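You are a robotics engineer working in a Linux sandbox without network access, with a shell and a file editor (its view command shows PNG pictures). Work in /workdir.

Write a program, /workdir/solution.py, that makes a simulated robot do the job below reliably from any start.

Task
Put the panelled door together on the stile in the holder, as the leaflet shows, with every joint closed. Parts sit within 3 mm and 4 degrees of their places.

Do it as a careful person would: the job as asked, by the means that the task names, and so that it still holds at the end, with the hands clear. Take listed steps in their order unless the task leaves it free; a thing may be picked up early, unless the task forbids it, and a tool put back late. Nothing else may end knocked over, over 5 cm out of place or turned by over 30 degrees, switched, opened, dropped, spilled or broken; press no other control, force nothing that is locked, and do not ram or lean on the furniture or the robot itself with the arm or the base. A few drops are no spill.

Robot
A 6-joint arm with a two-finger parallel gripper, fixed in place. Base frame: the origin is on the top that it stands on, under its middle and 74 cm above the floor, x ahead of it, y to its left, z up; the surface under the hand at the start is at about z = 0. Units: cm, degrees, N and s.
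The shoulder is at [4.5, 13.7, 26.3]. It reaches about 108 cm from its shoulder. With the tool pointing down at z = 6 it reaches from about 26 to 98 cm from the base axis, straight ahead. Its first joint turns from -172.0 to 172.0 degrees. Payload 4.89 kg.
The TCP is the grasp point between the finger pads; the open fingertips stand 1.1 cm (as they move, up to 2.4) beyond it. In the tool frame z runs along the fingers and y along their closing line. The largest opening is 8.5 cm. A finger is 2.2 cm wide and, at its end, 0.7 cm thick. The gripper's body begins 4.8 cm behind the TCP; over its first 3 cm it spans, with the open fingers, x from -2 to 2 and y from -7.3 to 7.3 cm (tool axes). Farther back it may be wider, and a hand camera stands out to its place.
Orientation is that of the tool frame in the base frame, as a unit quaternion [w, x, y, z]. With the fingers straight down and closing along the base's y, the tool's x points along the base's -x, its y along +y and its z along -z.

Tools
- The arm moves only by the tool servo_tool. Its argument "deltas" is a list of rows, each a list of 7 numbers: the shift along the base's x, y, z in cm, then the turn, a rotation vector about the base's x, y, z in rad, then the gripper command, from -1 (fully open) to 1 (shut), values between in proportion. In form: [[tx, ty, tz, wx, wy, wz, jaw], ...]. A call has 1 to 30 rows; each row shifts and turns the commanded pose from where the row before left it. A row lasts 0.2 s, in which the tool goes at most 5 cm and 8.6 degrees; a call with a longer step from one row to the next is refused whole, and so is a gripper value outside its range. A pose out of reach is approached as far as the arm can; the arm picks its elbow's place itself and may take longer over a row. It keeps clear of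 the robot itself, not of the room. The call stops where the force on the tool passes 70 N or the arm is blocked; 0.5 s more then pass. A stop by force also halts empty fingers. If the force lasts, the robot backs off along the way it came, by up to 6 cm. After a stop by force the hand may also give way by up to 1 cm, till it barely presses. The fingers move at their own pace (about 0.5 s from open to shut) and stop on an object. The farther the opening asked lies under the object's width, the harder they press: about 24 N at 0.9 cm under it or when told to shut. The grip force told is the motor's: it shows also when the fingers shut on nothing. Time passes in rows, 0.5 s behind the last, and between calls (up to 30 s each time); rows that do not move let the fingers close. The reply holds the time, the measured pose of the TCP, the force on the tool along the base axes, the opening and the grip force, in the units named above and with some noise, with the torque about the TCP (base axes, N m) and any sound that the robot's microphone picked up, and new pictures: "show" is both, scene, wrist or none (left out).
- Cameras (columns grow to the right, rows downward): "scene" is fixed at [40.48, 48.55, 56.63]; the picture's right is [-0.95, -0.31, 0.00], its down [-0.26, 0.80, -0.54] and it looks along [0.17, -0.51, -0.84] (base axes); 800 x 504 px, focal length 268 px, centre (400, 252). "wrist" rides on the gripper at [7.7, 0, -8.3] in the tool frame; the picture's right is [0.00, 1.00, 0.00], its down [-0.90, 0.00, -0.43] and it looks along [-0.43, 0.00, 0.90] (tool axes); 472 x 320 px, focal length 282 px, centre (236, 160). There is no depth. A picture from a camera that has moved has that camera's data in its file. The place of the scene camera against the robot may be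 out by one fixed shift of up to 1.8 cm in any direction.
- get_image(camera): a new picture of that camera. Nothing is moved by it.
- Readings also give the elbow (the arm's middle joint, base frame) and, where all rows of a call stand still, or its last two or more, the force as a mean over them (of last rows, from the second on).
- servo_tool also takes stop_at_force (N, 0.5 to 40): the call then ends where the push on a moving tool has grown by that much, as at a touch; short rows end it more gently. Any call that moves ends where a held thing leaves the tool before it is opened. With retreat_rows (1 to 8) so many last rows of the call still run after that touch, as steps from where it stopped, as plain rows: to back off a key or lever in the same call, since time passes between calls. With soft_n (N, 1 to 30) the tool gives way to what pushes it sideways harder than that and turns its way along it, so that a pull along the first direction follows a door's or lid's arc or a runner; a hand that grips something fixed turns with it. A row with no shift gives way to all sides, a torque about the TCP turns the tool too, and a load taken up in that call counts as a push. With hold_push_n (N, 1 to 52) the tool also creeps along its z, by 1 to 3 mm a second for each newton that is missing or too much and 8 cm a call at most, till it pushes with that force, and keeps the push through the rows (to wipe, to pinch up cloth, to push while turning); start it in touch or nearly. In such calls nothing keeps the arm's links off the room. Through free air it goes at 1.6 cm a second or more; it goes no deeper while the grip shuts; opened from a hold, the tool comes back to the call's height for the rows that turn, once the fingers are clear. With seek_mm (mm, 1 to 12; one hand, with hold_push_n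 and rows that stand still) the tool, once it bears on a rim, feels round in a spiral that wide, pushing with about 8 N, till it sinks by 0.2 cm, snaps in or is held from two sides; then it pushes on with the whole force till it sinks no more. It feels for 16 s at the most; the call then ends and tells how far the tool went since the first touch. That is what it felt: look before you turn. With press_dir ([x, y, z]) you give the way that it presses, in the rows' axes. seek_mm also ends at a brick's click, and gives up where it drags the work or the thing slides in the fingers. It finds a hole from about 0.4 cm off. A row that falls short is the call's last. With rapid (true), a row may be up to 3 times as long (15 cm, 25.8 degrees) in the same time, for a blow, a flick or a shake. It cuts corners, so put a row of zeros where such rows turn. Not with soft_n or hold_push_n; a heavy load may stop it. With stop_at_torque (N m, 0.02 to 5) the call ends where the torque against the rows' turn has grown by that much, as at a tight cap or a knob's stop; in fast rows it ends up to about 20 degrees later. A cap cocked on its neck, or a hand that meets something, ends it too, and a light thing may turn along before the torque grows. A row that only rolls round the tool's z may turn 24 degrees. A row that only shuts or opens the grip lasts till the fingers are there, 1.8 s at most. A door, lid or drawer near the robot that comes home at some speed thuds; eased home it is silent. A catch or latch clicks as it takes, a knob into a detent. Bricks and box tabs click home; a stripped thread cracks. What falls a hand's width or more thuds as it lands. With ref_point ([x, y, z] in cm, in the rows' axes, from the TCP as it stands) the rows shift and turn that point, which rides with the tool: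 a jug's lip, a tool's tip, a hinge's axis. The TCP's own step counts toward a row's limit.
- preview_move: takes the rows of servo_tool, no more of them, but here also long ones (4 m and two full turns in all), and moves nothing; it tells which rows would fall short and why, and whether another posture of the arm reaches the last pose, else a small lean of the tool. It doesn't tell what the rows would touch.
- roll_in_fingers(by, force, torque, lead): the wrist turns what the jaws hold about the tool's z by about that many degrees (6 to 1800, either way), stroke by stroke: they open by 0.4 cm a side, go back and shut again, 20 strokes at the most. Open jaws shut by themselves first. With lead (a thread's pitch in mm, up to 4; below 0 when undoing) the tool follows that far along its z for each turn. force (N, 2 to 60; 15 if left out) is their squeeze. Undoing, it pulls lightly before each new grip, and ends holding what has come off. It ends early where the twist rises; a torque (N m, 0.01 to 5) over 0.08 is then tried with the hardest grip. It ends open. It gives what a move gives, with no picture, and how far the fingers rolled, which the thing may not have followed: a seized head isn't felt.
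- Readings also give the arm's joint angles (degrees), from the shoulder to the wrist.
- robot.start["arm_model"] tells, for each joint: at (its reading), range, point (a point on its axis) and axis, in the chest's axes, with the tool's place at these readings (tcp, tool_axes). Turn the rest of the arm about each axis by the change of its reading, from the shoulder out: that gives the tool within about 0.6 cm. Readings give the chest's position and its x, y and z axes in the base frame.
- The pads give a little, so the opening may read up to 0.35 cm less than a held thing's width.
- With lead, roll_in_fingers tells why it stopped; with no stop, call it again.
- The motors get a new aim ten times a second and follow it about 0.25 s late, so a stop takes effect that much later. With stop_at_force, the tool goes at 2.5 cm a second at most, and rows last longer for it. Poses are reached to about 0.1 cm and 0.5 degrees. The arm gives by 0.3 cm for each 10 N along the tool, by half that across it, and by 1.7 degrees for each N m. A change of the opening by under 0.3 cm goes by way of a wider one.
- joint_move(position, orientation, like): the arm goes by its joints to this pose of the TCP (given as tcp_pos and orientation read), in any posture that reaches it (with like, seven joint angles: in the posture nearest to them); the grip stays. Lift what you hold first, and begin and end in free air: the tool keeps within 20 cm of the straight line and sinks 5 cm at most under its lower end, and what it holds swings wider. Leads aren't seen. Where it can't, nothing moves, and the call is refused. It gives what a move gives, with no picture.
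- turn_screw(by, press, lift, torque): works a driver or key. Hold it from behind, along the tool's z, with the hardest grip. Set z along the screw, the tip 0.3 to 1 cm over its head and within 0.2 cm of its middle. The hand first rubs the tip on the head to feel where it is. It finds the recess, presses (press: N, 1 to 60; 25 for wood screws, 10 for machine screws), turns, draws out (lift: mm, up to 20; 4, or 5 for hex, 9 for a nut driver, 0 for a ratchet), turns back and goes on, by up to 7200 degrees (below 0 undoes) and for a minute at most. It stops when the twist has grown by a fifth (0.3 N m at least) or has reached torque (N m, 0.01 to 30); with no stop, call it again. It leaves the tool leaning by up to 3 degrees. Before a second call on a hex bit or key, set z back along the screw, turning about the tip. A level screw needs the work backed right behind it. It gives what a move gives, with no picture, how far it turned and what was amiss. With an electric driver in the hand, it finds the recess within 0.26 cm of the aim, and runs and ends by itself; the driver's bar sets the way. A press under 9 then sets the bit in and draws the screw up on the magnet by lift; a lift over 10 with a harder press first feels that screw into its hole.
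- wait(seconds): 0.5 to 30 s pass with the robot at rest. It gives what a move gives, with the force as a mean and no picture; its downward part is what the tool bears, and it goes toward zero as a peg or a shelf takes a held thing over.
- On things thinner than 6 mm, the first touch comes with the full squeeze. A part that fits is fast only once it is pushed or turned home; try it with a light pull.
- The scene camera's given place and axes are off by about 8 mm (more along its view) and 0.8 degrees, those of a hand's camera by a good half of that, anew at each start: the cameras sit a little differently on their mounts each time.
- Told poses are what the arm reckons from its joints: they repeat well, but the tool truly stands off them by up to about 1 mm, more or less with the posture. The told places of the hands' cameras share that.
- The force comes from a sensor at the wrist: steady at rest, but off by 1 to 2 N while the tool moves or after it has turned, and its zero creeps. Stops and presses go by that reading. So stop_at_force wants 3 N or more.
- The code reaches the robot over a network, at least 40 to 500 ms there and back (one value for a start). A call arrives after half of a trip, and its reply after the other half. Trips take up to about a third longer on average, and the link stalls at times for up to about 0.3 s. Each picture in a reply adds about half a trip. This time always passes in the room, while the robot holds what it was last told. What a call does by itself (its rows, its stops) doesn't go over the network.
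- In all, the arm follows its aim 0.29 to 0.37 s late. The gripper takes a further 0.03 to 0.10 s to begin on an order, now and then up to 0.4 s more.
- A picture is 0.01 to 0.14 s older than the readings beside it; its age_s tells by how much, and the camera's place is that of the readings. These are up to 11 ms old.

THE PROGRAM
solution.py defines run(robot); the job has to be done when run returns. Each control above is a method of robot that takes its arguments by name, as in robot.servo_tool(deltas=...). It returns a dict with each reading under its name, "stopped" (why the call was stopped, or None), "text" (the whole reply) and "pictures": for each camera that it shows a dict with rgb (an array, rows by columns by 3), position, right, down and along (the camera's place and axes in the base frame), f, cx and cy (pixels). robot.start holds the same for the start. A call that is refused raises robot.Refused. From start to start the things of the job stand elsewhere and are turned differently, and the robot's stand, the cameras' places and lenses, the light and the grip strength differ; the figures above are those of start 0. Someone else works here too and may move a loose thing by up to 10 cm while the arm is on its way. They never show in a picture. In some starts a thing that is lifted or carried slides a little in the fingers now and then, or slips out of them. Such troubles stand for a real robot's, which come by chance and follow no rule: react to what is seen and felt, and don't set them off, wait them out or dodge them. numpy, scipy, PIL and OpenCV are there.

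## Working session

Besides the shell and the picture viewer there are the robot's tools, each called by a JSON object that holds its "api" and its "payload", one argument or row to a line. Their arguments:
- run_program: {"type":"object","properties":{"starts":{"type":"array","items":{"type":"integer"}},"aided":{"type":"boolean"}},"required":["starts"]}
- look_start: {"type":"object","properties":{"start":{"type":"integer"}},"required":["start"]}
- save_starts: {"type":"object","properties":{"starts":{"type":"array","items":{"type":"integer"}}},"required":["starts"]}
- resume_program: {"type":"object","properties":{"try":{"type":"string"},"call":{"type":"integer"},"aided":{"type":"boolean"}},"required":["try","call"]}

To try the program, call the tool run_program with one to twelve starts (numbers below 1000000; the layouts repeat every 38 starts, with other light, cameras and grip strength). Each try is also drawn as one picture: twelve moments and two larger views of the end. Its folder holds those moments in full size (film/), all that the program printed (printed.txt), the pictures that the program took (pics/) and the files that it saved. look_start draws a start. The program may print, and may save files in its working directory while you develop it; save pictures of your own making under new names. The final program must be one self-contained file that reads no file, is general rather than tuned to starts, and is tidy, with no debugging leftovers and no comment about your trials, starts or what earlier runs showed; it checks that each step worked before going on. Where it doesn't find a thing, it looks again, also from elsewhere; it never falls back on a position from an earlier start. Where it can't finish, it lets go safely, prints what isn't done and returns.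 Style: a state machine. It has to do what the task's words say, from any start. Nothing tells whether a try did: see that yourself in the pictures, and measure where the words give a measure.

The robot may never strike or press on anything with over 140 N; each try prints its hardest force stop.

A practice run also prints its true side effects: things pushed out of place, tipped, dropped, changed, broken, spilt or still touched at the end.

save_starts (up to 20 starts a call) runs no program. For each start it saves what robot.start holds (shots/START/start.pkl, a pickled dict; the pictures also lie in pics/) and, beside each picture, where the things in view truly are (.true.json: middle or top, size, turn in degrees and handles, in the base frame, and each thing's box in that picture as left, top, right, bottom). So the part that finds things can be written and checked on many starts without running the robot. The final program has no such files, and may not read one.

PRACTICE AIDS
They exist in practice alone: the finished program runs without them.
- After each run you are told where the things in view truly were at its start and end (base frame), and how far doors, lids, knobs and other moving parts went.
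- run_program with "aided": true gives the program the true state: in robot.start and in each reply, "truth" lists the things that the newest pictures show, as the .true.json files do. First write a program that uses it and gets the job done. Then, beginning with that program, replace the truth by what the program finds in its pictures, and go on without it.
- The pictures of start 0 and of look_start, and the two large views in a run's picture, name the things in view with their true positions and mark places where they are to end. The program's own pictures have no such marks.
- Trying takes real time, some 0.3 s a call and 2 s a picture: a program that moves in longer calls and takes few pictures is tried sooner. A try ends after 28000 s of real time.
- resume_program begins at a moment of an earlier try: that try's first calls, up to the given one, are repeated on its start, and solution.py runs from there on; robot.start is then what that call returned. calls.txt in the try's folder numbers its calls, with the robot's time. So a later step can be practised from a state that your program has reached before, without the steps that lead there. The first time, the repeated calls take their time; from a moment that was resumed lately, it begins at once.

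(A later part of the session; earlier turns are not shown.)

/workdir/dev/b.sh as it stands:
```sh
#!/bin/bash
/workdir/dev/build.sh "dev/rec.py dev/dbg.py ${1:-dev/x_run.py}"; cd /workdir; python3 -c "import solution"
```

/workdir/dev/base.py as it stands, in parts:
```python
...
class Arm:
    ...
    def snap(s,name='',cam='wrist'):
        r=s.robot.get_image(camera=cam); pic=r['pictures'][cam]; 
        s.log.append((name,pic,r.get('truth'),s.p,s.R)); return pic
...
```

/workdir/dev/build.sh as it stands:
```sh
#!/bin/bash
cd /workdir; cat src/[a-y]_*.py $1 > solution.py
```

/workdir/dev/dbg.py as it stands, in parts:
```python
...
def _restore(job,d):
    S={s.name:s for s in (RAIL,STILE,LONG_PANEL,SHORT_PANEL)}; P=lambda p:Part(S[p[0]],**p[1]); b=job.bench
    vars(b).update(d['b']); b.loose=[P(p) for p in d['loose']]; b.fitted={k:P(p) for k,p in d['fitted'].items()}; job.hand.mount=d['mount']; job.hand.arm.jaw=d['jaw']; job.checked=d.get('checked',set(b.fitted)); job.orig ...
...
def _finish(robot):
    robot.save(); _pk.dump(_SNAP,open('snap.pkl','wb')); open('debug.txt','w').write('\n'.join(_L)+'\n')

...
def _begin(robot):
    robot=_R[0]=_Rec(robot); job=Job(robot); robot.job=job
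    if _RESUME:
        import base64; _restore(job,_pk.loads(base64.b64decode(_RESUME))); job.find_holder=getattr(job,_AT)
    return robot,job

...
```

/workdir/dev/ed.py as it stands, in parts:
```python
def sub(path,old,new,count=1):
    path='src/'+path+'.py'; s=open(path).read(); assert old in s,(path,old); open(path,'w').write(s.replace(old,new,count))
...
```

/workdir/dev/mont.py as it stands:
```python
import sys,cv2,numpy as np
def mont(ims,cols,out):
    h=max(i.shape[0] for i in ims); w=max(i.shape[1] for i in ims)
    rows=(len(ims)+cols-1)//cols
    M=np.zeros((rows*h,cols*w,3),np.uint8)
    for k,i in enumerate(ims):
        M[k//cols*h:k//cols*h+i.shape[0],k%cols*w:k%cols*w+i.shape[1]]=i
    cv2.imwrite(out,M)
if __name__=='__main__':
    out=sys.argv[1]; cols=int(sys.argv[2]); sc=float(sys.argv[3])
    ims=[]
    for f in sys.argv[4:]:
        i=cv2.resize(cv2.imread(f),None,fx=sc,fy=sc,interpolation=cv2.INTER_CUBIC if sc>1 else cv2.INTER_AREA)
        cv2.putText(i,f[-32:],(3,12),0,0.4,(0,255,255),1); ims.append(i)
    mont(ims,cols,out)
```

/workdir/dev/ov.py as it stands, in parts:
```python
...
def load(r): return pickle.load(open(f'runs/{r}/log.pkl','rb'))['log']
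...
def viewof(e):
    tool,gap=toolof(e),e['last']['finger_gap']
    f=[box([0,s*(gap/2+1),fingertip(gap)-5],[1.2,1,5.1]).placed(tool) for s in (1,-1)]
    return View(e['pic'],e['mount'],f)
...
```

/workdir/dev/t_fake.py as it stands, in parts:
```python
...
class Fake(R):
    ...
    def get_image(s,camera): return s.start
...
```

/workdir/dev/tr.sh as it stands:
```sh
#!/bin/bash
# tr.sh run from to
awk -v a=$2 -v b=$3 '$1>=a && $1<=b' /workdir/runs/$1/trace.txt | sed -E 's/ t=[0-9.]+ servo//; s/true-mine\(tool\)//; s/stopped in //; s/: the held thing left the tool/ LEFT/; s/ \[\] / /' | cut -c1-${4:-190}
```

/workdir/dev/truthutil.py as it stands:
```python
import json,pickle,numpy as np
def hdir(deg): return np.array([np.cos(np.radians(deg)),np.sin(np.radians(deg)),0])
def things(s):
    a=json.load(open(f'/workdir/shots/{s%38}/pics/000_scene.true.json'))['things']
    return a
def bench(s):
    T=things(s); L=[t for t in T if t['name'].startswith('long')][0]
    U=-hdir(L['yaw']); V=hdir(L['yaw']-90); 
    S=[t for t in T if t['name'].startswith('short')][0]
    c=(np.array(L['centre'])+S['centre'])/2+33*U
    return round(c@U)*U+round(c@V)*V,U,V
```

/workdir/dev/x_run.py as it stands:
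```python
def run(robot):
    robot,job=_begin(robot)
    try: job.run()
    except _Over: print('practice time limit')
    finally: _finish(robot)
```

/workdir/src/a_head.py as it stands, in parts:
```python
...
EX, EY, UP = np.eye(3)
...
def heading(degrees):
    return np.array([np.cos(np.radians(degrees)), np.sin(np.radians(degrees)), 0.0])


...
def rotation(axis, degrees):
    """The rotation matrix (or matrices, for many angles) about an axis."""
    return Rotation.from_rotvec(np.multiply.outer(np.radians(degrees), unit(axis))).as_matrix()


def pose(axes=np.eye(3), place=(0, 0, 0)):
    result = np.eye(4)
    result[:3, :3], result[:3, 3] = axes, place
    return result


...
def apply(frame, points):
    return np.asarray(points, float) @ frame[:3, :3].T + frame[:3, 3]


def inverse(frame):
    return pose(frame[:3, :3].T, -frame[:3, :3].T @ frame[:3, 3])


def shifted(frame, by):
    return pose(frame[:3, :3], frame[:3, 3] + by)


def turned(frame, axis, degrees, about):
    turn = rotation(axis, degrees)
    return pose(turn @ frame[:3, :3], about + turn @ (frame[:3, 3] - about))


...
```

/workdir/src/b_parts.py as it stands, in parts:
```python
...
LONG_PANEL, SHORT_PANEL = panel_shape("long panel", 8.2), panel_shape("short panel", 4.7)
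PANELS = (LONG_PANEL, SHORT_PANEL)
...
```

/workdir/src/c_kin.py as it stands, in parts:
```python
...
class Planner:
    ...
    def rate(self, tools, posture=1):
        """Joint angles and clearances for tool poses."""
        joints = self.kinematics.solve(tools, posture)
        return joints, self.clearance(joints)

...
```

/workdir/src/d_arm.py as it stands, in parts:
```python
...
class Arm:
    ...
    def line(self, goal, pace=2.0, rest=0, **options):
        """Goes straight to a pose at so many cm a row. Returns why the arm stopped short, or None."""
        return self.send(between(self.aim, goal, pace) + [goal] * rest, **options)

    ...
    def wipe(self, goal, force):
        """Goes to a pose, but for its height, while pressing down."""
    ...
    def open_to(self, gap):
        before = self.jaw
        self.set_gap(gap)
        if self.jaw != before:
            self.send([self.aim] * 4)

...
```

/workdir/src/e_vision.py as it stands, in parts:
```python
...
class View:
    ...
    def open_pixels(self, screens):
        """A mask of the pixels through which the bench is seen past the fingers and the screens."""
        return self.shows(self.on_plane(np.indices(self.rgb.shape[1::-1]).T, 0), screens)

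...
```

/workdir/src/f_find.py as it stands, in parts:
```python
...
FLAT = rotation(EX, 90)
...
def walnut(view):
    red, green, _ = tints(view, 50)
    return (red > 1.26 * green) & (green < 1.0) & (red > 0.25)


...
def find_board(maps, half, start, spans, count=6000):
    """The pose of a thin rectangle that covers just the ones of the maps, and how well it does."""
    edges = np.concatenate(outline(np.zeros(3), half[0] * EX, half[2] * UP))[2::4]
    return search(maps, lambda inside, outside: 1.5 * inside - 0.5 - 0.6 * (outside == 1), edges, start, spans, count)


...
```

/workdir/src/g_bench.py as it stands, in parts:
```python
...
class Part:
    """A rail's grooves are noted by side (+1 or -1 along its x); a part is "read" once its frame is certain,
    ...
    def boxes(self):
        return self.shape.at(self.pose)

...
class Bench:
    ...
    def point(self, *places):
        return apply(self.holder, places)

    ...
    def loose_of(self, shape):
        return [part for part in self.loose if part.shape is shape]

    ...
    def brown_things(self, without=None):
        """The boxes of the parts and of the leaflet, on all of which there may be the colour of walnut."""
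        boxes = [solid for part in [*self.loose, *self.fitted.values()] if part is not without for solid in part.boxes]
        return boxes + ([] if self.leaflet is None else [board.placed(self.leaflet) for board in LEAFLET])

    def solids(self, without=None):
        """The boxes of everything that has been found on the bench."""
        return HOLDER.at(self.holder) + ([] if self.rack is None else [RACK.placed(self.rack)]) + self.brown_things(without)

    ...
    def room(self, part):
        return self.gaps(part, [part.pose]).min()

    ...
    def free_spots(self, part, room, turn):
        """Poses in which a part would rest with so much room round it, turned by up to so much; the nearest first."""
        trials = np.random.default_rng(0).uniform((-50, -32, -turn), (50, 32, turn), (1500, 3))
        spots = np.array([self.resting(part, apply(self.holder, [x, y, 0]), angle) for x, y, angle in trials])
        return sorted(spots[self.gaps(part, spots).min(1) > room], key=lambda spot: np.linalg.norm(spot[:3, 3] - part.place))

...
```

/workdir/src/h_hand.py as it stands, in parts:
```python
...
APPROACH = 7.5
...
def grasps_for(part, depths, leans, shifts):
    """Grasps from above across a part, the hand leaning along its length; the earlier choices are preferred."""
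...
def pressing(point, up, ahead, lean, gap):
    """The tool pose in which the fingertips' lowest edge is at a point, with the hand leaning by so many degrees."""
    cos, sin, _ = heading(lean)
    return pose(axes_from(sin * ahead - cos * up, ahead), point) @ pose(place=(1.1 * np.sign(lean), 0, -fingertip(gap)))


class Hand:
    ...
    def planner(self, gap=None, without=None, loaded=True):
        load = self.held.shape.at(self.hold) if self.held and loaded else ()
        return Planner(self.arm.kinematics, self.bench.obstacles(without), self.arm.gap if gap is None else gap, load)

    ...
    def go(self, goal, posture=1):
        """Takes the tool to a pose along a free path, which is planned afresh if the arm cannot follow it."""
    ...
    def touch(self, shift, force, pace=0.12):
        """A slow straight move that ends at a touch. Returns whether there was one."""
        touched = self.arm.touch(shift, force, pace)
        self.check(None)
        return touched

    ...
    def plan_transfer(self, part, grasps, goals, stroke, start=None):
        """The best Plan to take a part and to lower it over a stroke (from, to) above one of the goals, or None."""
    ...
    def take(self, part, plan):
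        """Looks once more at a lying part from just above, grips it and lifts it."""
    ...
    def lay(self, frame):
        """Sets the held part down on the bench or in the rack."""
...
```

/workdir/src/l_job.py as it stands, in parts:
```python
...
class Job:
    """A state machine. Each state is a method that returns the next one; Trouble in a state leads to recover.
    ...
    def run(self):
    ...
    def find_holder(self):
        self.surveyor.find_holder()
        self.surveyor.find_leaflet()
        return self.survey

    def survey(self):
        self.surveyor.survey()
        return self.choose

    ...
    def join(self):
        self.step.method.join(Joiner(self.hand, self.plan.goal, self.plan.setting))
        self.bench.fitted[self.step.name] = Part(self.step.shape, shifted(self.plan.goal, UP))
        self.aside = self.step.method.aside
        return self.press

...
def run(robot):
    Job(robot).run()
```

View /workdir/view/a.png

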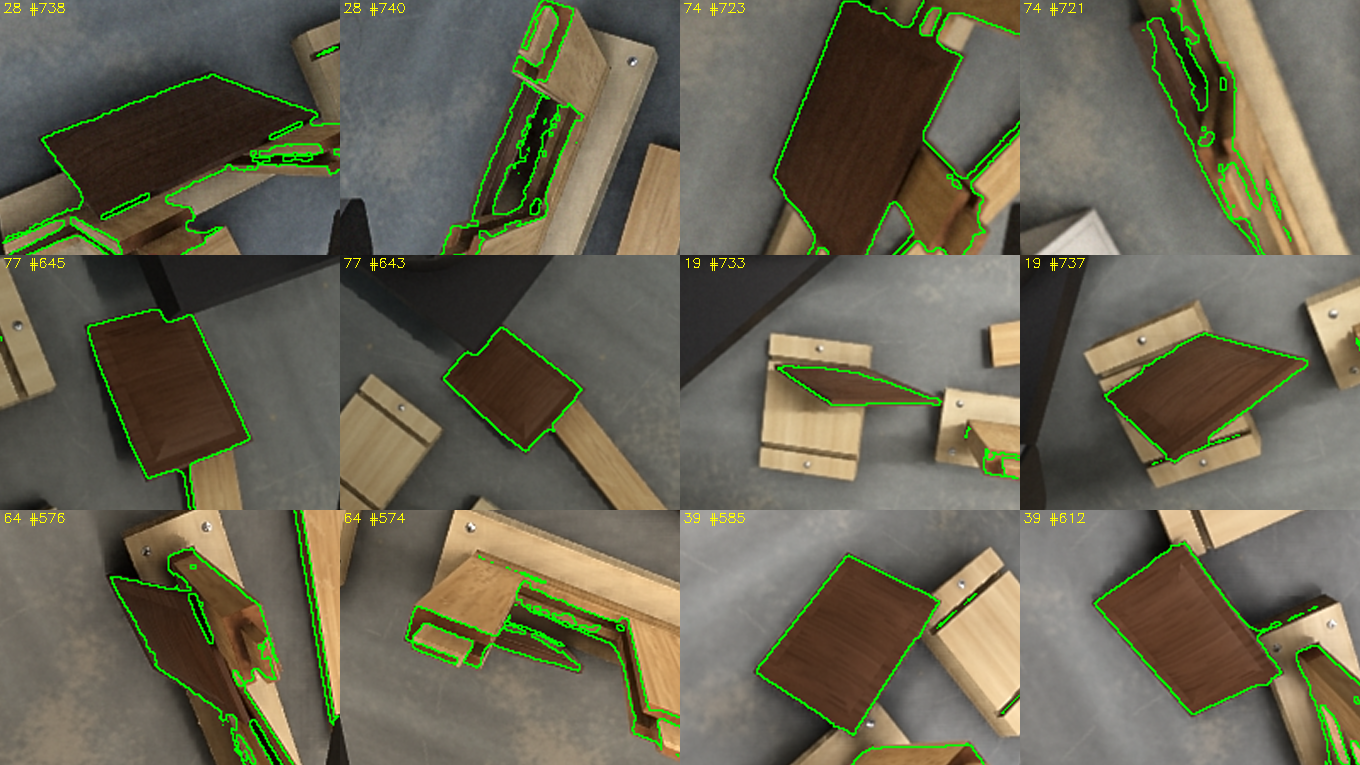

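```bash
cd /workdir && cp -r src src_bak_061 && sed -n '/^def search/,/^def [a-z]/p' src/e_vision.py; grep -n "def \|^class \|^[A-Z_]* = " src/c_kin.py; sed -n '/^class Planner/,$p' src/c_kin.py; cat dev/ed.py dev/dbg.py | head -70
```

```text
def search(maps, judge, edges, start, spans, count=6000):
    """Tries random poses within +/- spans of a start, then more and more closely round the best of them.

    maps pairs views with an array of their size; judge scores its values just inside and outside the edges.
    Returns the best pose and its score.
    """
    random = np.random.default_rng(0)
    frames = np.tile(start, (count, 1, 1))
    for share, margin in ((1, 1.0), (0.25, 0.8), (0.15, 0.6), (0.1, 0.45), (0.05, 0.35), (0.025, 0.3), (0.012, 0.3)):
        frames = stepped(frames, random.uniform(-share, share, (len(frames), len(spans))) @ spans)
        pairs = edges["point"] + np.multiply.outer([-margin, margin], edges["outward"])
        points = pairs[:, None] @ frames[:, :3, :3].transpose(0, 2, 1) + frames[:, None, :3, 3]
        score = np.zeros(len(frames))
        for view, values in maps:
            pixels = np.clip(view.project(points) + 1.5, 0, np.array(values.shape[::-1]) + 1).astype(int)
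            inside, outside = np.pad(values, 1, constant_values=np.nan)[pixels[..., 1], pixels[..., 0]]
            score += np.nan_to_num(judge(inside, outside)).mean(1) / len(maps)
        frames = np.repeat(frames[np.argsort(-score)[:50]], 25, axis=0)
    return frames[0], score.max()


5:FULL_GAP = 8.5
6:STRAIGHT_WRIST = 14
7:FINGER_SPHERES = slice(10, 30)
8:HAND_DOWN = np.diag([-1.0, 1.0, -1.0])
9:CAMERA_IN_TOOL = pose(axes_from([-0.43, 0, 0.903], EY), [7.7, 0, -8.25])
10:STAND = [box([0.5, -4, 5], [15, 18.5, 5]), box([4.5, 0, 18], [0, 0, 10.5], 9.2), box([-9.3, -17.5, 50], [0, 0, 50], 4.7)]
13:def fingertip(gap):
18:def hand_spheres(gap):
30:class Kinematics:
33:    def __init__(self, start):
47:    def chain(self, joints):
60:    def solve(self, tools, posture=1):
85:class Planner:
88:    def __init__(self, kinematics, obstacles, gap, load=()):
93:    def gaps(self, joints):
117:    def clearance(self, joints):
124:    def rate(self, tools, posture=1):
129:    def rate_strokes(self, tools, strokes, posture=1):
146:    def path(self, start, goal, margin=2.0):
150:        def free(a, b):
155:        def raised(end):
176:def strain(joints):
182:def travel(a, b):
class Planner:
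    """Clearances and joint paths for one opening of the hand, one load and one set of obstacles."""

    def __init__(self, kinematics, obstacles, gap, load=()):
        self.kinematics = kinematics
        self.obstacles = obstacles
        self.spheres = np.vstack([hand_spheres(gap)] + [part.spheres() for part in load])

    def gaps(self, joints):
        """For rows of joint angles, the arm's distances from each obstacle and from each part of the robot itself."""
        tools, across, elbow, wrist, centre = self.kinematics.chain(joints)
        origin, offset = self.kinematics.origin, across * self.kinematics.offset
        hand = np.einsum("nij,kj->nki", tools[:, :3, :3], self.spheres[:, :3]) + tools[:, None, :3, 3]
        link = centre - wrist - offset
        knuckles = np.stack([wrist + offset * t for t in (-0.17, 0.15, 0.55)]
                            + [wrist + offset + link * t for t in (-0.23, 0.15, 0.55)], 1)
        forearm = np.stack([elbow + (wrist - elbow) * t for t in np.linspace(0, 0.88, 8)], 1)
        upper = np.stack([origin + offset + (elbow - origin) * t for t in np.linspace(0, 1, 9)], 1)
        ends = np.concatenate([hand, knuckles], 1)
        end_radii = np.r_[self.spheres[:, 3], np.full(6, 4.7)]
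        points = np.concatenate([ends, forearm, wrist[:, None], upper[:, 3:]], 1)
        radii = np.r_[end_radii, 9, np.full(7, 6.0), 7.1, np.full(6, 8.5)]
        gaps = [(thing.distance(points) - radii).min(1) for thing in self.obstacles]
        gaps += [(thing.distance(ends) - end_radii).min(1) for thing in STAND]
        gaps.append((STAND[2].distance(np.concatenate([forearm, upper], 1)) - 7).min(1))
        for limb, radius, chosen in ((upper, 8.9, slice(None)), (forearm, 6.5, slice(len(self.spheres))),
                                     (np.concatenate([forearm, knuckles[:, :3]], 1), 7.2, FINGER_SPHERES)):
            apart = np.linalg.norm(ends[:, chosen, None] - limb[:, None], axis=-1).min(2)
            gaps.append((apart - end_radii[chosen] - radius).min(1))
        gaps.append(np.einsum("ni,ni->n", centre - origin, np.cross(across, UP)) - 5)
        return np.column_stack(gaps)

    def clearance(self, joints):
        """The least distance from anything, for rows of joint angles; very low where they are NaN."""
        result, valid = np.full(len(joints), -99.0), ~np.isnan(joints[:, 0])
        if valid.any():
            result[valid] = self.gaps(joints[valid]).min(1)
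        return result

    def rate(self, tools, posture=1):
        """Joint angles and clearances for tool poses."""
        joints = self.kinematics.solve(tools, posture)
        return joints, self.clearance(joints)

    def rate_strokes(self, tools, strokes, posture=1):
        """Like rate, with the least clearance on straight moves from each pose; tries the other posture if need be."""
        joints, least = self.rate(tools, posture)
        strokes = [np.broadcast_to(stroke, (len(tools), 3)) for stroke in strokes]
        for stroke in strokes:
            before = joints
            for share in (0.2, 0.5, 1.0):
                moved = tools.copy()
                moved[:, :3, 3] += share * stroke
                after = self.kinematics.solve(moved, posture)
                after[(least < -1) | (np.abs(after - before).max(1) > 45)] = np.nan
                before, least = after, np.minimum(least, self.clearance(after))
        tight = least < 0
        if posture > 0 and tight.any():
            joints[tight], least[tight] = self.rate_strokes(tools[tight], [stroke[tight] for stroke in strokes], -1)
        return joints, least

    def path(self, start, goal, margin=2.0):
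        """Joint waypoints from start to goal, or None. Near its ends the path may be as tight as they are."""
        tight = np.minimum(self.gaps([start, goal]) - 0.3, margin)

        def free(a, b):
            joints = np.linspace(a, b, 3 + int(np.abs(b - a).max() / 2))
            away = np.abs(joints - np.array([[start], [goal]])).max(2, keepdims=True)
            return (self.gaps(joints) >= np.minimum((tight[:, None] + 0.04 * away).min(0), margin)).all()

        def raised(end):
            tool = self.kinematics.chain(end)[0][0]
            lifts = self.kinematics.solve([shifted(tool, UP * height) for height in (6, 14, 24)], np.sign(end[4]))
            return [end] + [lift for lift in lifts if np.abs(lift - end).max() < 90 and free(end, lift)]

        if free(start, goal):
            return [start, goal]
        pairs = list(itertools.product(raised(start), raised(goal)))
        random = np.random.default_rng(0)
        vias = start + (goal - start) * random.random((400, 6)) + random.normal(0, 20, (400, 6))
        vias = np.clip(vias, self.kinematics.low, self.kinematics.high)
        vias = vias[(self.clearance(vias) > margin) & (np.abs(vias[:, 4]) > STRAIGHT_WRIST)]
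        routes = [[start, a, b, goal] for a, b in pairs]
        routes += [[start, a, via, b, goal] for via, (a, b) in zip(vias, itertools.cycle(pairs))]
        routes.sort(key=lambda route: travel(route[:-1], route[1:]).sum())
        for route in routes:
            if all(free(a, b) for a, b in zip(route[1:-2], route[2:-1])):
                return route
        return None


def strain(joints):
    """A cost for rows of joint angles: the unusual posture and wrist joints near their ends count."""
    fifth, sixth = np.abs(joints[:, 4:]).T
    return 6 * (joints[:, 4] < 0) + np.maximum(fifth - 155, 0) / 3 + np.maximum(sixth - 165, 0)


def travel(a, b):
    """A measure of the way between joint angles, in which the large joints count most."""
    return np.linalg.norm((np.asarray(b) - a) * [1, 1, 0.8, 0.5, 0.5, 0.25], axis=-1)


def sub(path,old,new,count=1):
    path='src/'+path+'.py'; s=open(path).read(); assert old in s,(path,old); open(path,'w').write(s.replace(old,new,count))
def cut(path,a,b,new):
    path='src/'+path+'.py'; s=open(path).read(); i=s.index(a); j=s.index(b,i) if b else len(s); open(path,'w').write(s[:i]+new+s[j:])

_L=[]; _R=[None]
def debug(*a):
    f=lambda v: str(np.round(np.asarray(v,float),2).tolist()).replace(', ',',').replace('-0.0,','0,').replace('0.0,','0,') if isinstance(v,(np.ndarray,float,np.floating)) else v
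    _L.append(f"[{_R[0].n if _R[0] else 0}] "+' '.join(str(f(v)) for v in a))
    if _R[0] is None: print(_L[-1])
def _near(hand):
    T=_R[0].truth; c=hand.carried[:3,3]
    return min(T,key=lambda t:np.linalg.norm(c-t['centre'])) if T else None
def debug_truth(hand):
    t=_near(hand)
    if t: debug('  true-mine(tool)',(t['centre']-hand.carried[:3,3])@hand.arm.tool[:3,:3],t['yaw'],t['tilt'])
def debug_join(j,tag,v):
    e=step_between(j.goal,j.hand.carried); R=j.hand.bench.holder[:3,:3]; t=_near(j.hand)
    debug(tag,v,'off',e[:3]@R,np.degrees(e[3:])@R,*(['true',(t['centre']-j.goal[:3,3])@R,t['tilt']] if t else []))
_SNAP={}
def _snap(job):
    b=job.bench; P=lambda p:(p.shape.name,{k:v for k,v in vars(p).items() if k!='shape'})
    return copy.deepcopy(dict(b={k:v for k,v in vars(b).items() if k not in ('loose','fitted')},loose=[P(p) for p in b.loose],fitted={k:P(p) for k,p in b.fitted.items()},mount=job.hand.mount,jaw=job.hand.arm.jaw,checked=job.checked,origins=job.origins))
def _restore(job,d):
    S={s.name:s for s in (RAIL,STILE,LONG_PANEL,SHORT_PANEL)}; P=lambda p:Part(S[p[0]],**p[1]); b=job.bench
    vars(b).update(d['b']); b.loose=[P(p) for p in d['loose']]; b.fitted={k:P(p) for k,p in d['fitted'].items()}; job.hand.mount=d['mount']; job.hand.arm.jaw=d['jaw']; job.checked=d.get('checked',set(b.fitted)); job.origins=d.get('origins',{})
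class _Over(Exception): pass
def debug_state(job,state):
    if _R[0].last['clock']-_R[0].start['clock']>_LIMIT: raise _Over()
    if not job.hand.held: _SNAP[_R[0].n]=_snap(job)
    _R[0].job=job; _R[0].tag=state.__name__+' '+(job.step.name if job.step else ''); 
    debug('==',_R[0].tag,*([job.plan.cost,job.plan.taking,job.plan.setting,(job.plan.goal@job.plan.grasp.pose)[:3,2]@job.bench.holder[:3,:3]] if state.__name__=='take' else []))
def debug_where(name):
    debug('  truth',*[(t['name'][:5],t['centre'],t['yaw'],t['tilt']) for t in _R[0].truth or [] if name in t['name'] and t['centre'][2]<10])
def _finish(robot):
    robot.save(); _pk.dump(_SNAP,open('snap.pkl','wb')); open('debug.txt','w').write('\n'.join(_L)+'\n')

_RESUME=None; _AT='choose'
def _begin(robot):
    robot=_R[0]=_Rec(robot); job=Job(robot); robot.job=job
    if _RESUME:
        import base64; _restore(job,_pk.loads(base64.b64decode(_RESUME))); job.find_holder=getattr(job,_AT)
    return robot,job

def debug_gauge(j,i,f,t):
    R=j.hand.bench.holder[:3,:3]; e=step_between(j.goal,j.hand.carried)
    debug('  g',int(f>1 or abs(t)>1),i,round(f,1),round(t,1),e[:3]@R,np.degrees(e[3:])@R)
_POSES=False; _LIMIT=2700
def debug_pose(j,tag):
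    if not _POSES: return
    T=_R[0].get_image(camera='scene')['truth']; D=j.hand.bench.door
    debug('  ',tag,*[f"{t['name'][:2]}{apply(inverse(D),t['centre']).round(2).tolist()}t{t['tilt']}".replace(', ',',') for t in T if t['centre'][2]>9 and t['name'][:2] in('do','en','tw')])
```

```bash
cd /workdir && cat > /tmp/e.py <<'EOF'
exec(open('dev/ed.py').read())
sub('e_vision',"        score = np.zeros(len(frames))\n","        score = 0.3 * np.minimum(points[..., 2].mean(0).min(1), 0)\n")
sub('e_vision',"    Returns the best pose and its score.","    Edges under the bench top count against a pose. Returns the best pose and its score.")
EOF
python3 /tmp/e.py
cat > dev/t_fall.py <<'EOF'
exec(open('dev/ov.py').read())
import re,multiprocessing as mp
def debug(*a): pass
class R:
    def __init__(s,run): s.start=pickle.load(open(f'runs/{run}/log.pkl','rb'))['start']
def one(run):
    L=load(run); S=pickle.load(open(f'runs/{run}/snap.pkl','rb')); out=[]; seen=collections.Counter()
    for l in open(f'runs/{run}/debug.txt'):
        m=re.match(r'\[(\d+)\] fallen (\w+) panel (\d) (\S+) (\[.*?\])',l)
        if not m: continue
        n=int(m[1]); E=[e for e in L if e['n']<=n and e['cam']=='wrist'][-int(m[3]):]; est=np.array(eval(m[5]))
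        T=[t for e in E for t in e['truth'] if t['name'].startswith(m[2])]; t=T[-1] if T else None
        real=t is not None and np.linalg.norm(est-t['centre'])<5
        key=(m[2],tuple(np.round(np.array(t['centre'])/1.5)) if real else tuple(np.round(est[:2]/30))); seen[key]+=1
        if seen[key]>(3 if real and t['centre'][2]>3 else 1): continue
        job=Job(R(run)); _restore(job,S[min([k for k in S if k>=n] or [max(S)])]); shape=LONG_PANEL if m[2]=='long' else SHORT_PANEL
        job.bench.loose=[p for p in job.bench.loose if p.shape is not shape]
        views=[viewof(e) for e in E]; b=job.bench
        maps = [(view, np.where(walnut(view), np.where(view.open_pixels(b.brown_things()), 1, 0.5), np.where(view.open_pixels(b.solids()), 0, np.nan))) for view in views]
        f,s=find_board(maps, shape.boxes[0].half, pose(FLAT, np.r_[est[:2]+[1.5,-1],4]), np.diag([4, 4, 4, 1.2, 1.2, 1.6]), 40000)
        tilt=np.degrees(np.arccos(abs(f[2,2])))
        out.append(f"{run[-3:]} {n} {m[2]} s={s:.2f} (was {m[4]}) room={b.room(Part(shape,f)):.1f} "+(f"z={t['centre'][2]} err={(f[:3,3]-t['centre']).round(1)} was={(est-t['centre']).round(1)} tilt {tilt:.0f}/{min(t['tilt'],180-t['tilt'])}" if real else f"FALSE {apply(inverse(b.holder),f[:3,3]).round()}"))
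    return out
if __name__=='__main__':
    runs=[r.split('/')[1] for r in sorted(glob.glob(f'runs/{sys.argv[1]}_*'))]
    with mp.Pool(6) as p: O=sum(p.map(one,runs),[])
    print('\n'.join(o for o in O if 'z=0.7' not in o and not ('FALSE' in o and float(o.split('s=')[1][:4])<0.3)))
    print('flat',sorted(float(o.split('s=')[1][:4]) for o in O if 'z=0.7' in o)[:5])
EOF
nproc; time OMP_NUM_THREADS=1 python3 dev/t_fall.py 061
```

```text
2
502 381 short s=0.30 (was 0.83) room=-0.7 FALSE [-30. -15.   3.]
502 389 short s=0.40 (was 0.37) room=-1.3 z=8.6 err=[-0.1 -0.2 -1.2] was=[-0.2 -0.2 -1.8] tilt 4/0
502 398 short s=0.32 (was 0.27) room=-6.0 FALSE [69. 19.  4.]
502 467 short s=0.54 (was 0.47) room=-1.4 z=8.6 err=[ 0.1 -0.1 -0.1] was=[ 0.1 -0.2 -0.9] tilt 0/0
502 587 short s=0.46 (was 0.43) room=-1.7 z=8.6 err=[-0.2  0.  -0.6] was=[-0.4  0.2 -1.8] tilt 1/0
511 244 long s=0.98 (was 0.97) room=0.1 z=1.9 err=[0.1 0.1 0.1] was=[ 0.2  0.  -0.2] tilt 77/76
519 290 long s=0.96 (was 0.96) room=0.6 z=2.1 err=[ 0.1 -0.1  0. ] was=[ 0.1  0.  -0.1] tilt 74/74
519 469 short s=0.45 (was 0.35) room=-1.6 z=10.0 err=[-1.2 -0.7 -1.9] was=[-1.7 -0.9 -2.9] tilt 35/35
519 537 short s=0.46 (was 0.35) room=-1.6 z=10.0 err=[-1.1 -0.6 -1.4] was=[-1.8 -0.8 -3.3] tilt 34/35
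519 605 short s=0.55 (was 0.31) room=-1.6 FALSE [-29.   4.   9.]
519 673 short s=0.71 (was 0.61) room=-1.6 z=10.0 err=[-0.3 -0.3 -0.5] was=[-0.4 -0.3 -1. ] tilt 34/35
521 300 long s=1.00 (was 1.0) room=-0.2 z=1.8 err=[ 0.1  0.  -0.3] was=[ 0.1  0.  -0.1] tilt 78/77
521 480 short s=0.93 (was 0.93) room=0.7 z=1.9 err=[0.  0.1 0. ] was=[-0.  -0.1  0.1] tilt 90/90
528 422 long s=0.45 (was 0.62) room=-1.1 z=6.0 err=[0.2 0.5 0.9] was=[ 0.1 -0.2 -0.5] tilt 27/28
528 467 long s=0.49 (was 0.55) room=-0.9 z=6.0 err=[-0.1  0.1  0.5] was=[ 0.1 -0.1 -0.6] tilt 29/28
528 512 long s=0.47 (was 0.63) room=-1.2 z=6.0 err=[ 0.   0.8 -0.2] was=[ 0.2 -0.1 -0.2] tilt 36/28
539 517 short s=0.99 (was 0.98) room=-0.5 z=3.5 err=[ 0.1 -0.1 -0.1] was=[ 0.  -0.1 -0.1] tilt 90/90
539 542 short s=0.96 (was 0.96) room=-0.5 z=3.6 err=[ 0.1 -0.1 -0.2] was=[ 0.  -0.1 -0.2] tilt 88/87
539 566 short s=0.98 (was 0.99) room=-0.3 z=2.1 err=[ 0.1 -0.  -0.1] was=[0.1 0.  0. ] tilt 90/90
539 589 short s=0.99 (was 0.99) room=-0.3 z=2.0 err=[ 0.1 -0.1 -0.1] was=[ 0.  -0.1 -0.1] tilt 90/90
539 681 short s=0.99 (was 0.99) room=-0.5 z=1.8 err=[-0.  -0.1 -0.2] was=[-0.  -0.1 -0. ] tilt 88/90
564 374 short s=0.52 (was 0.55) room=-0.7 z=6.4 err=[0.2 0.3 1. ] was=[ 0.2 -0.3 -0.5] tilt 23/20
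564 382 short s=0.30 (was 0.28) room=-0.4 FALSE [ 4. -1.  9.]
564 390 short s=0.30 (was 0.27) room=-5.5 FALSE [67. 16.  6.]
564 441 short s=0.61 (was 0.55) room=-0.3 z=6.4 err=[0.1 0.  0.1] was=[0.1 0.1 0.4] tilt 21/20
564 509 short s=0.63 (was 0.46) room=-0.1 z=6.4 err=[ 0.1 -0.1  0.1] was=[ 0.   0.6 -1.1] tilt 20/20
564 519 short s=0.31 (was 0.32) room=-5.8 FALSE [68. -1.  5.]
574 323 long s=0.42 (was 0.52) room=-0.7 z=6.2 err=[-0.1  0.7  0.2] was=[-0.8 -0.7 -1.2] tilt 17/24
574 391 long s=0.42 (was 0.49) room=-0.6 z=6.2 err=[-0.2  0.5  0.2] was=[ 0.6  0.8 -1.5] tilt 18/24
574 459 long s=0.37 (was 0.51) room=-0.9 z=6.2 err=[-0.6  0.6  0.3] was=[-1.  -0.9 -1.6] tilt 16/24
575 316 short s=0.53 (was 0.54) room=-1.3 z=8.6 err=[-0.1  0.2 -1.2] was=[-0.1  0.2 -0.4] tilt 1/0
575 411 short s=0.60 (was 0.53) room=-1.4 z=8.6 err=[ 0.1 -0.  -0.1] was=[ 0.1  0.1 -0.7] tilt 2/0
575 430 short s=0.31 (was 0.44) room=-5.5 FALSE [ 68. -13.   7.]
575 616 short s=1.00 (was 1.0) room=-0.1 z=1.8 err=[-0.  -0.   0.1] was=[ 0.  -0.1  0.1] tilt 78/77
577 460 short s=0.67 (was 0.66) room=-1.8 z=2.0 err=[ 0.2  0.1 -0. ] was=[ 0.1 -0.  -0.5] tilt 78/75
577 469 short s=0.33 (was 0.42) room=-5.0 FALSE [68.  5.  5.]
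584 495 short s=0.56 (was 0.57) room=0.3 z=1.9 err=[-0.  -0.1  0. ] was=[-0.  -0.1 -0.1] tilt 78/76
586 356 short s=0.54 (was 0.61) room=-0.9 z=7.0 err=[-0.1 -0.2 -0. ] was=[-0.4 -0.2 -0.2] tilt 72/66
586 416 short s=0.61 (was 0.55) room=-1.1 z=7.0 err=[-0.4 -0.2 -0.1] was=[-0.6 -0.2 -0.4] tilt 66/66
586 476 short s=0.51 (was 0.62) room=-0.9 z=7.0 err=[-0.1 -0.2 -0.1] was=[-0.3 -0.2  0.1] tilt 73/66
586 572 short s=0.92 (was 0.88) room=-0.4 z=3.1 err=[-0.  -0.2 -0.3] was=[-0.1 -0.3 -0.4] tilt 88/88
586 610 short s=1.00 (was 1.0) room=2.1 z=2.7 err=[-0.1 -0.2 -0.2] was=[ 0.  -0.2 -0.2] tilt 90/90
586 647 short s=0.96 (was 0.97) room=4.1 z=2.4 err=[-0.1 -0.4 -0.3] was=[ 0.  -0.4 -0.3] tilt 90/87
586 684 short s=0.95 (was 0.95) room=4.7 z=2.1 err=[-0.2 -0.3 -0. ] was=[-0.1 -0.3 -0.1] tilt 87/87
flat [0.42, 0.83, 0.86, 0.86, 0.87]
real	2m38.325s
user	4m29.421s
sys	0m27.626s
```

```bash
cd /workdir && for a in "539 318 324" "539 351 355" "575 373 377" "575 452 456" "584 546 550" "584 570 574" "584 594 598"; do set -- $a; dev/tr.sh 061_start$1 $2 $3 170 | grep -E '\[(3|6)'; echo; done
```

```text
318 4 p=[34.48,12.28,30.82] F=[-1.7,-3.3,1.0] M=[0.62,-0.3,0.03] g=7.48/0.0  
321 30 [3] p=[44.28,13.54,2.86] F=[-0.5,-0.3,0.6] M=[0.06,-0.03,-0.01] g=7.52/0.3 ['row 28: force'] 
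322 30 [6,[0,0,-1]] p=[44.35,22.22,2.84] F=[-0.6,-2.9,5.8] M=[0.09,-0.1,-0.04] g=7.56/2.2  
323 7 [6,[0,0,-1]] p=[44.27,24.24,2.86] F=[-0.8,-3.4,6.0] M=[0.16,0.0,-0.02] g=7.56/2.3  

351 4 p=[33.48,12.32,30.37] F=[-1.1,-3.6,0.5] M=[0.65,-0.18,-0.04] g=7.52/0.1  
353 30 [3] p=[44.48,20.63,2.88] F=[0.5,-0.7,0.7] M=[0.09,0.01,-0.01] g=7.52/0.1 ['row 28: force'] 
354 21 [6,[0,0,-1]] p=[41.17,25.73,2.78] F=[2.0,-3.6,7.1] M=[0.0,-0.23,-0.1] g=7.6/4.0  

373 11 p=[39.28,-20.11,7.81] F=[-4.1,0.0,0.1] M=[0.0,-0.45,0.13] g=7.52/0.0  
374 30 [3] p=[39.32,-20.15,2.83] F=[-0.2,1.0,1.2] M=[-0.05,0.04,-0.03] g=7.57/0.2 ['row 29: force'] 
375 30 [6,[0,0,-1]] p=[43.8,-12.37,2.77] F=[-2.0,-3.0,5.6] M=[-0.26,-0.22,-0.17] g=7.63/3.2  
376 8 [6,[0,0,-1]] p=[45.02,-10.3,2.77] F=[-1.6,-2.9,6.4] M=[-0.26,-0.12,-0.12] g=7.63/2.8  

454 30 [3] p=[44.27,-12.01,2.83] F=[0.0,0.2,1.0] M=[0.02,0.02,0.0] g=7.57/0.4 ['row 29: force'] 
455 22 [6,[0,0,-1]] p=[45.33,-5.74,2.75] F=[-0.3,-3.4,5.1] M=[-0.15,-0.17,-0.07] g=7.63/2.3  

547 30 [3] p=[54.24,-7.49,2.86] F=[0.3,0.0,0.4] M=[0.06,0.03,-0.01] g=7.51/0.3 ['row 29: force'] 
548 30 [6,[0,0,-1]] p=[58.02,-11.03,2.81] F=[-2.7,0.6,6.1] M=[0.05,0.18,0.0] g=7.59/3.9  
549 27 [6,[0,0,-1]] p=[61.54,-14.31,2.81] F=[-3.7,-0.6,5.1] M=[0.27,-0.11,-0.06] g=7.59/2.3  
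550 5 p=[61.63,-14.31,4.61] F=[-0.7,-1.6,0.0] M=[0.19,-0.18,-0.11] g=7.51/0.1  

570 9 p=[62.32,-10.76,7.87] F=[-0.8,0.0,0.3] M=[-0.01,-0.16,-0.03] g=7.51/0.1  
571 30 [3] p=[62.3,-10.81,2.86] F=[1.3,-0.1,0.7] M=[0.03,0.23,0.0] g=7.51/0.5 ['row 28: force'] 
572 30 [6,[0,0,-1]] p=[62.53,-15.22,2.8] F=[-1.2,2.2,6.3] M=[0.18,0.41,-0.05] g=7.59/3.3  
573 27 [6,[0,0,-1]] p=[62.82,-19.24,2.83] F=[-2.0,1.4,6.0] M=[0.3,-0.1,-0.04] g=7.59/3.2  
574 5 p=[62.84,-19.34,4.68] F=[0.3,-1.0,-0.3] M=[0.08,-0.03,-0.17] g=7.51/0.1  

594 14 p=[65.61,-15.41,7.81] F=[0.8,-0.1,-0.9] M=[0.0,0.11,-0.05] g=7.51/0.0  
595 30 [3] p=[65.7,-15.43,2.88] F=[0.3,0.6,1.8] M=[-0.09,0.07,0.0] g=7.51/0.2 ['row 28: force'] 
596 30 [6,[0,0,-1]] p=[63.85,-18.12,2.82] F=[-1.7,0.1,6.6] M=[0.19,0.02,-0.01] g=7.57/2.2  
597 12 [6,[0,0,-1]] p=[63.17,-19.17,2.84] F=[-1.8,1.1,7.1] M=[0.25,-0.2,-0.02] g=7.59/1.6  
598 5 p=[63.17,-19.22,4.72] F=[-0.1,-1.1,1.1] M=[0.09,-0.1,-0.1] g=7.51/0.2  
```

```bash
cd /workdir && cat > dev/x_drag.py <<'EOF'
def run(robot):
    robot,job=_begin(robot)
    try:
        job.find_holder(); job.survey(); b,h,arm=job.bench,job.hand,job.hand.arm
        def truth(name): return [t for t in robot.get_image(camera='wrist')['truth']+robot.get_image(camera='scene')['truth'] if t['name'].startswith(name)][0]
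        for shape in PANELS[int(abs(b.holder[0,3])*10)%2:][:1]:
            part=b.loose_of(shape)[0]; name=shape.name[:4]
            flat=Part(shape,pose(part.pose[:3,:3]@FLAT,b.point([-5,20,0])[0]))
            for spot in b.free_spots(flat,7,10):
                goal=pose(rotation(part.pose[:3,0],35)@part.pose[:3,:3],[*spot[:2,3],6])
                plan=h.plan_transfer(part,grasps_for(part,(3.5,),(0,15,-15),(0,)),[goal],(APPROACH,0))
                if plan and 45<np.linalg.norm(spot[:2,3])<70: break
            h.take(part,plan); h.lay(goal)
            t=truth(name); debug(t)
            for force,lean,gap in ((6,0,7.5),(14,0,7.5),(25,0,7.5),(20,25,7.5)):
              for shift,turn in ((6,0),(-6,60),(0,-60)):
                p=np.array([*t['centre'][:2],1.4]); ahead=heading(t['yaw']); ahead*=np.sign(ahead@p)
                tool=pressing(p,UP,ahead,lean,gap)
                if h.planner().rate(tool)[1][0]<0: tool=pressing(p,UP,-ahead,lean,gap)
                arm.open_to(gap); h.go(shifted(tool,4*UP)); h.touch(-6*UP,3,pace=0.2)
                arm.wipe(shifted(turned(tool,UP,turn,p),shift*ahead),force); F=arm.reading['wrist_force']; g=arm.gap
                arm.line(shifted(arm.aim,3*UP),pace=0.5)
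                u=truth(name); debug('drag',name,force,lean,shift,turn,'err',np.subtract(u['centre'],p+shift*ahead)[:2],'turned',(u['yaw']-t['yaw']+90)%180-90,F,g); t=u
    except Trouble as e: debug('TROUBLE',e)
    finally: _finish(robot)
EOF
dev/b.sh dev/x_drag.py
```

```text
(no output)
```

{"api": "run_program", "payload": {
  "starts": [0,1,2,3],
  "aided": true
}}

```text
start 0: the program crashed; ended at 70 s after 30 calls; force stops 0; side effects: none; picture: runs/062_start0/film.png
truly, at the start (base frame, cm): door stile middle [36.9, 22.9, 1.0], turned -151.0 degrees; end rail middle [63.3, 32.8, 1.0], turned -138.0 degrees; end rail middle [71.7, 47.9, 1.0], turned -160.0 degrees; twin-grooved rail middle [69.6, 37.1, 1.0], turned -136.0 degrees; long walnut panel middle [27.2, -14.5, 8.6], turned -135.0 degrees; short walnut panel middle [20.9, -8.1, 8.6], turned -135.0 degrees; door stile middle [47.4, 12.0, 3.2], turned -135.0 degrees; leaflet middle [79.5, 10.1, 13.3], turned -126.0 degrees
truly, at the end (base frame, cm): door stile middle [36.9, 22.9, 1.0], turned -151.0 degrees; end rail middle [63.3, 32.8, 1.0], turned -138.0 degrees; end rail middle [71.7, 47.9, 1.0], turned -160.0 degrees; twin-grooved rail middle [69.6, 37.1, 1.0], turned -136.0 degrees; long walnut panel middle [27.2, -14.5, 8.6], turned -135.0 degrees; short walnut panel middle [20.9, -8.1, 8.6], turned -135.0 degrees; door stile middle [47.4, 12.0, 3.2], turned -135.0 degrees
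Traceback (most recent call last):
  File "solution.py", line 2283, in run
    h.take(part,plan); h.lay(goal)
    ~~~~~~^^^^^^^^^^^
  File "solution.py", line 1206, in take
    grasp, lying = plan.grasp, part.shape in LIES and not part.askew
                   ^^^^^^^^^^
AttributeError: 'NoneType' object has no attribute 'grasp'

start 1: the program crashed; ended at 62 s after 30 calls; force stops 0; side effects: none; picture: runs/062_start1/film.png
truly, at the start (base frame, cm): door stile middle [33.1, 7.2, 1.0], turned -121.0 degrees; end rail middle [55.5, 29.7, 1.0], turned -127.0 degrees; end rail middle [79.1, 36.8, 1.0], turned -167.0 degrees; twin-grooved rail middle [73.8, 27.6, 1.0], turned -133.0 degrees; long walnut panel middle [27.2, -21.6, 8.6], turned -135.0 degrees; short walnut panel middle [20.9, -15.2, 8.6], turned -135.0 degrees; door stile middle [48.8, -4.0, 2.0], turned -132.0 degrees; leaflet middle [82.9, 4.5, 13.3], turned -139.0 degrees
truly, at the end (base frame, cm): door stile middle [33.1, 7.2, 1.0], turned -121.0 degrees; end rail middle [55.5, 29.7, 1.0], turned -127.0 degrees; end rail middle [79.1, 36.8, 1.0], turned -167.0 degrees; twin-grooved rail middle [73.8, 27.6, 1.0], turned -133.0 degrees; long walnut panel middle [27.2, -21.6, 8.6], turned -135.0 degrees; short walnut panel middle [20.9, -15.2, 8.6], turned -135.0 degrees; door stile middle [48.8, -4.0, 2.0], turned -132.0 degrees
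Traceback (most recent call last):
  File "solution.py", line 2283, in run
    h.take(part,plan); h.lay(goal)
    ~~~~~~^^^^^^^^^^^
  File "solution.py", line 1206, in take
    grasp, lying = plan.grasp, part.shape in LIES and not part.askew
                   ^^^^^^^^^^
AttributeError: 'NoneType' object has no attribute 'grasp'

start 2: the program crashed; ended at 80 s after 32 calls; force stops 0; side effects: none; picture: runs/062_start2/film.png
truly, at the start (base frame, cm): door stile middle [43.4, -15.8, 1.0], turned -177.0 degrees; end rail middle [72.7, -18.7, 1.0], turned -170.0 degrees; end rail middle [91.9, -26.4, 1.0], turned 143.0 degrees; twin-grooved rail middle [80.7, -24.6, 1.0], turned 177.0 degrees; long walnut panel middle [14.0, -34.5, 8.6], turned -180.0 degrees; short walnut panel middle [14.0, -25.5, 8.6], turned -180.0 degrees; door stile middle [47.0, -30.0, 3.2], turned -180.0 degrees; leaflet middle [74.6, -51.3, 13.3], turned 178.0 degrees
truly, at the end (base frame, cm): door stile middle [43.4, -15.8, 1.0], turned -177.0 degrees; end rail middle [72.7, -18.7, 1.0], turned -170.0 degrees; end rail middle [91.9, -26.4, 1.0], turned 143.0 degrees; twin-grooved rail middle [80.7, -24.6, 1.0], turned 177.0 degrees; long walnut panel middle [14.0, -34.5, 8.6], turned -180.0 degrees; short walnut panel middle [14.0, -25.5, 8.6], turned -180.0 degrees; door stile middle [47.0, -30.0, 3.2], turned -180.0 degrees
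Traceback (most recent call last):
  File "solution.py", line 2283, in run
    h.take(part,plan); h.lay(goal)
    ~~~~~~^^^^^^^^^^^
  File "solution.py", line 1206, in take
    grasp, lying = plan.grasp, part.shape in LIES and not part.askew
                   ^^^^^^^^^^
AttributeError: 'NoneType' object has no attribute 'grasp'

start 3: the program crashed; ended at 63 s after 30 calls; force stops 0; side effects: none; picture: runs/062_start3/film.png
truly, at the start (base frame, cm): door stile middle [44.0, -17.0, 1.0], turned -173.0 degrees; end rail middle [74.1, -28.4, 1.0], turned 179.0 degrees; end rail middle [92.0, -24.6, 1.0], turned -149.0 degrees; twin-grooved rail middle [80.6, -24.7, 1.0], turned 178.0 degrees; long walnut panel middle [14.0, -34.5, 8.6], turned 180.0 degrees; short walnut panel middle [14.0, -25.5, 8.6], turned 180.0 degrees; door stile middle [51.8, -25.1, 2.0], turned -1.0 degrees; leaflet middle [71.4, -51.3, 13.3], turned -180.0 degrees
truly, at the end (base frame, cm): door stile middle [44.0, -17.0, 1.0], turned -173.0 degrees; end rail middle [74.1, -28.4, 1.0], turned 179.0 degrees; end rail middle [92.0, -24.6, 1.0], turned -149.0 degrees; twin-grooved rail middle [80.6, -24.7, 1.0], turned 178.0 degrees; long walnut panel middle [14.0, -34.5, 8.6], turned 180.0 degrees; short walnut panel middle [14.0, -25.5, 8.6], turned 180.0 degrees; door stile middle [51.8, -25.1, 2.0], turned -1.0 degrees
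Traceback (most recent call last):
  File "solution.py", line 2283, in run
    h.take(part,plan); h.lay(goal)
    ~~~~~~^^^^^^^^^^^
  File "solution.py", line 1206, in take
    grasp, lying = plan.grasp, part.shape in LIES and not part.askew
                   ^^^^^^^^^^
AttributeError: 'NoneType' object has no attribute 'grasp'
```

```bash
cd /workdir; for d in runs/062_*; do echo $d; grep -E "drag|TROUBLE|EVENT" $d/debug.txt | cut -c1-140; done
```

```text
runs/062_start0
runs/062_start1
runs/062_start2
runs/062_start3
```

```bash
cd /workdir && python3 - <<'EOF'
s=open('dev/x_drag.py').read()
s=s.replace("b.point([-5,20,0])[0]","b.point([-12,-19,0])[0]").replace("for spot in b.free_spots(flat,7,10):","for spot,way in itertools.product(b.free_spots(flat,3,10),(35,-35)):").replace("part.pose[:3,0],35)","part.pose[:3,0],way)").replace("if plan and 45<np.linalg.norm(spot[:2,3])<70: break","if plan: break")
s=s.replace("ahead*=np.sign(ahead@p)","ahead*=np.sign(ahead@p); way=-b.holder[:3,0]*np.sign(b.holder[:3,0]@(b.leaflet[:3,3]-p))").replace("shift*ahead","shift*way")
open('dev/x_drag.py','w').write(s)
EOF
dev/b.sh dev/x_drag.py
```

```text
(no output)
```

{"api": "run_program", "payload": {
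  "starts": [0,2,3],
  "aided": true
}}

```text
start 0: the program ran to its end; ended at 305 s after 112 calls; force stops 0; side effects: door panel long is still touched; picture: runs/063_start0/film.png
truly, at the start (base frame, cm): door stile middle [36.9, 22.9, 1.0], turned -151.0 degrees; end rail middle [63.3, 32.8, 1.0], turned -138.0 degrees; end rail middle [71.7, 47.9, 1.0], turned -160.0 degrees; twin-grooved rail middle [69.6, 37.1, 1.0], turned -136.0 degrees; long walnut panel middle [27.2, -14.5, 8.6], turned -135.0 degrees; short walnut panel middle [20.9, -8.1, 8.6], turned -135.0 degrees; door stile middle [47.4, 12.0, 3.2], turned -135.0 degrees; leaflet middle [79.5, 10.1, 13.3], turned -126.0 degrees
truly, at the end (base frame, cm): door stile middle [36.9, 22.9, 1.0], turned -151.0 degrees; end rail middle [63.3, 32.8, 1.0], turned -138.0 degrees; end rail middle [71.7, 47.9, 1.0], turned -160.0 degrees; twin-grooved rail middle [69.6, 37.1, 1.0], turned -136.0 degrees; long walnut panel middle [50.2, -17.2, 0.7], turned -91.0 degrees; short walnut panel middle [20.9, -8.1, 8.6], turned -135.0 degrees; door stile middle [47.4, 12.0, 3.2], turned -135.0 degrees; leaflet middle [79.5, 10.1, 13.3], turned -126.0 degrees

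start 2: the program ran to its end; ended at 314 s after 114 calls; force stops 0; side effects: door panel long is still touched; picture: runs/063_start2/film.png
truly, at the start (base frame, cm): door stile middle [43.4, -15.8, 1.0], turned -177.0 degrees; end rail middle [72.7, -18.7, 1.0], turned -170.0 degrees; end rail middle [91.9, -26.4, 1.0], turned 143.0 degrees; twin-grooved rail middle [80.7, -24.6, 1.0], turned 177.0 degrees; long walnut panel middle [14.0, -34.5, 8.6], turned -180.0 degrees; short walnut panel middle [14.0, -25.5, 8.6], turned -180.0 degrees; door stile middle [47.0, -30.0, 3.2], turned -180.0 degrees; leaflet middle [74.6, -51.3, 13.3], turned 178.0 degrees
truly, at the end (base frame, cm): door stile middle [43.4, -15.8, 1.0], turned -177.0 degrees; end rail middle [72.7, -18.7, 1.0], turned -170.0 degrees; end rail middle [91.9, -26.4, 1.0], turned 143.0 degrees; twin-grooved rail middle [80.7, -24.6, 1.0], turned 177.0 degrees; long walnut panel middle [34.2, -50.8, 0.7], turned -117.0 degrees; door stile middle [47.0, -30.0, 3.2], turned -180.0 degrees; leaflet middle [74.6, -51.3, 13.3], turned 178.0 degrees

start 3: the program ran to its end; ended at 349 s after 136 calls; force stops 0; side effects: none; picture: runs/063_start3/film.png
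truly, at the start (base frame, cm): door stile middle [44.0, -17.0, 1.0], turned -173.0 degrees; end rail middle [74.1, -28.4, 1.0], turned 179.0 degrees; end rail middle [92.0, -24.6, 1.0], turned -149.0 degrees; twin-grooved rail middle [80.6, -24.7, 1.0], turned 178.0 degrees; long walnut panel middle [14.0, -34.5, 8.6], turned 180.0 degrees; short walnut panel middle [14.0, -25.5, 8.6], turned 180.0 degrees; door stile middle [51.8, -25.1, 2.0], turned -1.0 degrees; leaflet middle [71.4, -51.3, 13.3], turned -180.0 degrees
truly, at the end (base frame, cm): door stile middle [44.0, -17.0, 1.0], turned -173.0 degrees; end rail middle [74.1, -28.4, 1.0], turned 179.0 degrees; end rail middle [92.0, -24.6, 1.0], turned -149.0 degrees; twin-grooved rail middle [80.6, -24.7, 1.0], turned 178.0 degrees; long walnut panel middle [14.0, -34.5, 8.6], turned 180.0 degrees; short walnut panel middle [33.0, -50.6, 0.7], turned 171.0 degrees; door stile middle [51.8, -25.1, 2.0], turned -1.0 degrees; leaflet middle [71.4, -51.3, 13.3], turned -180.0 degrees
```

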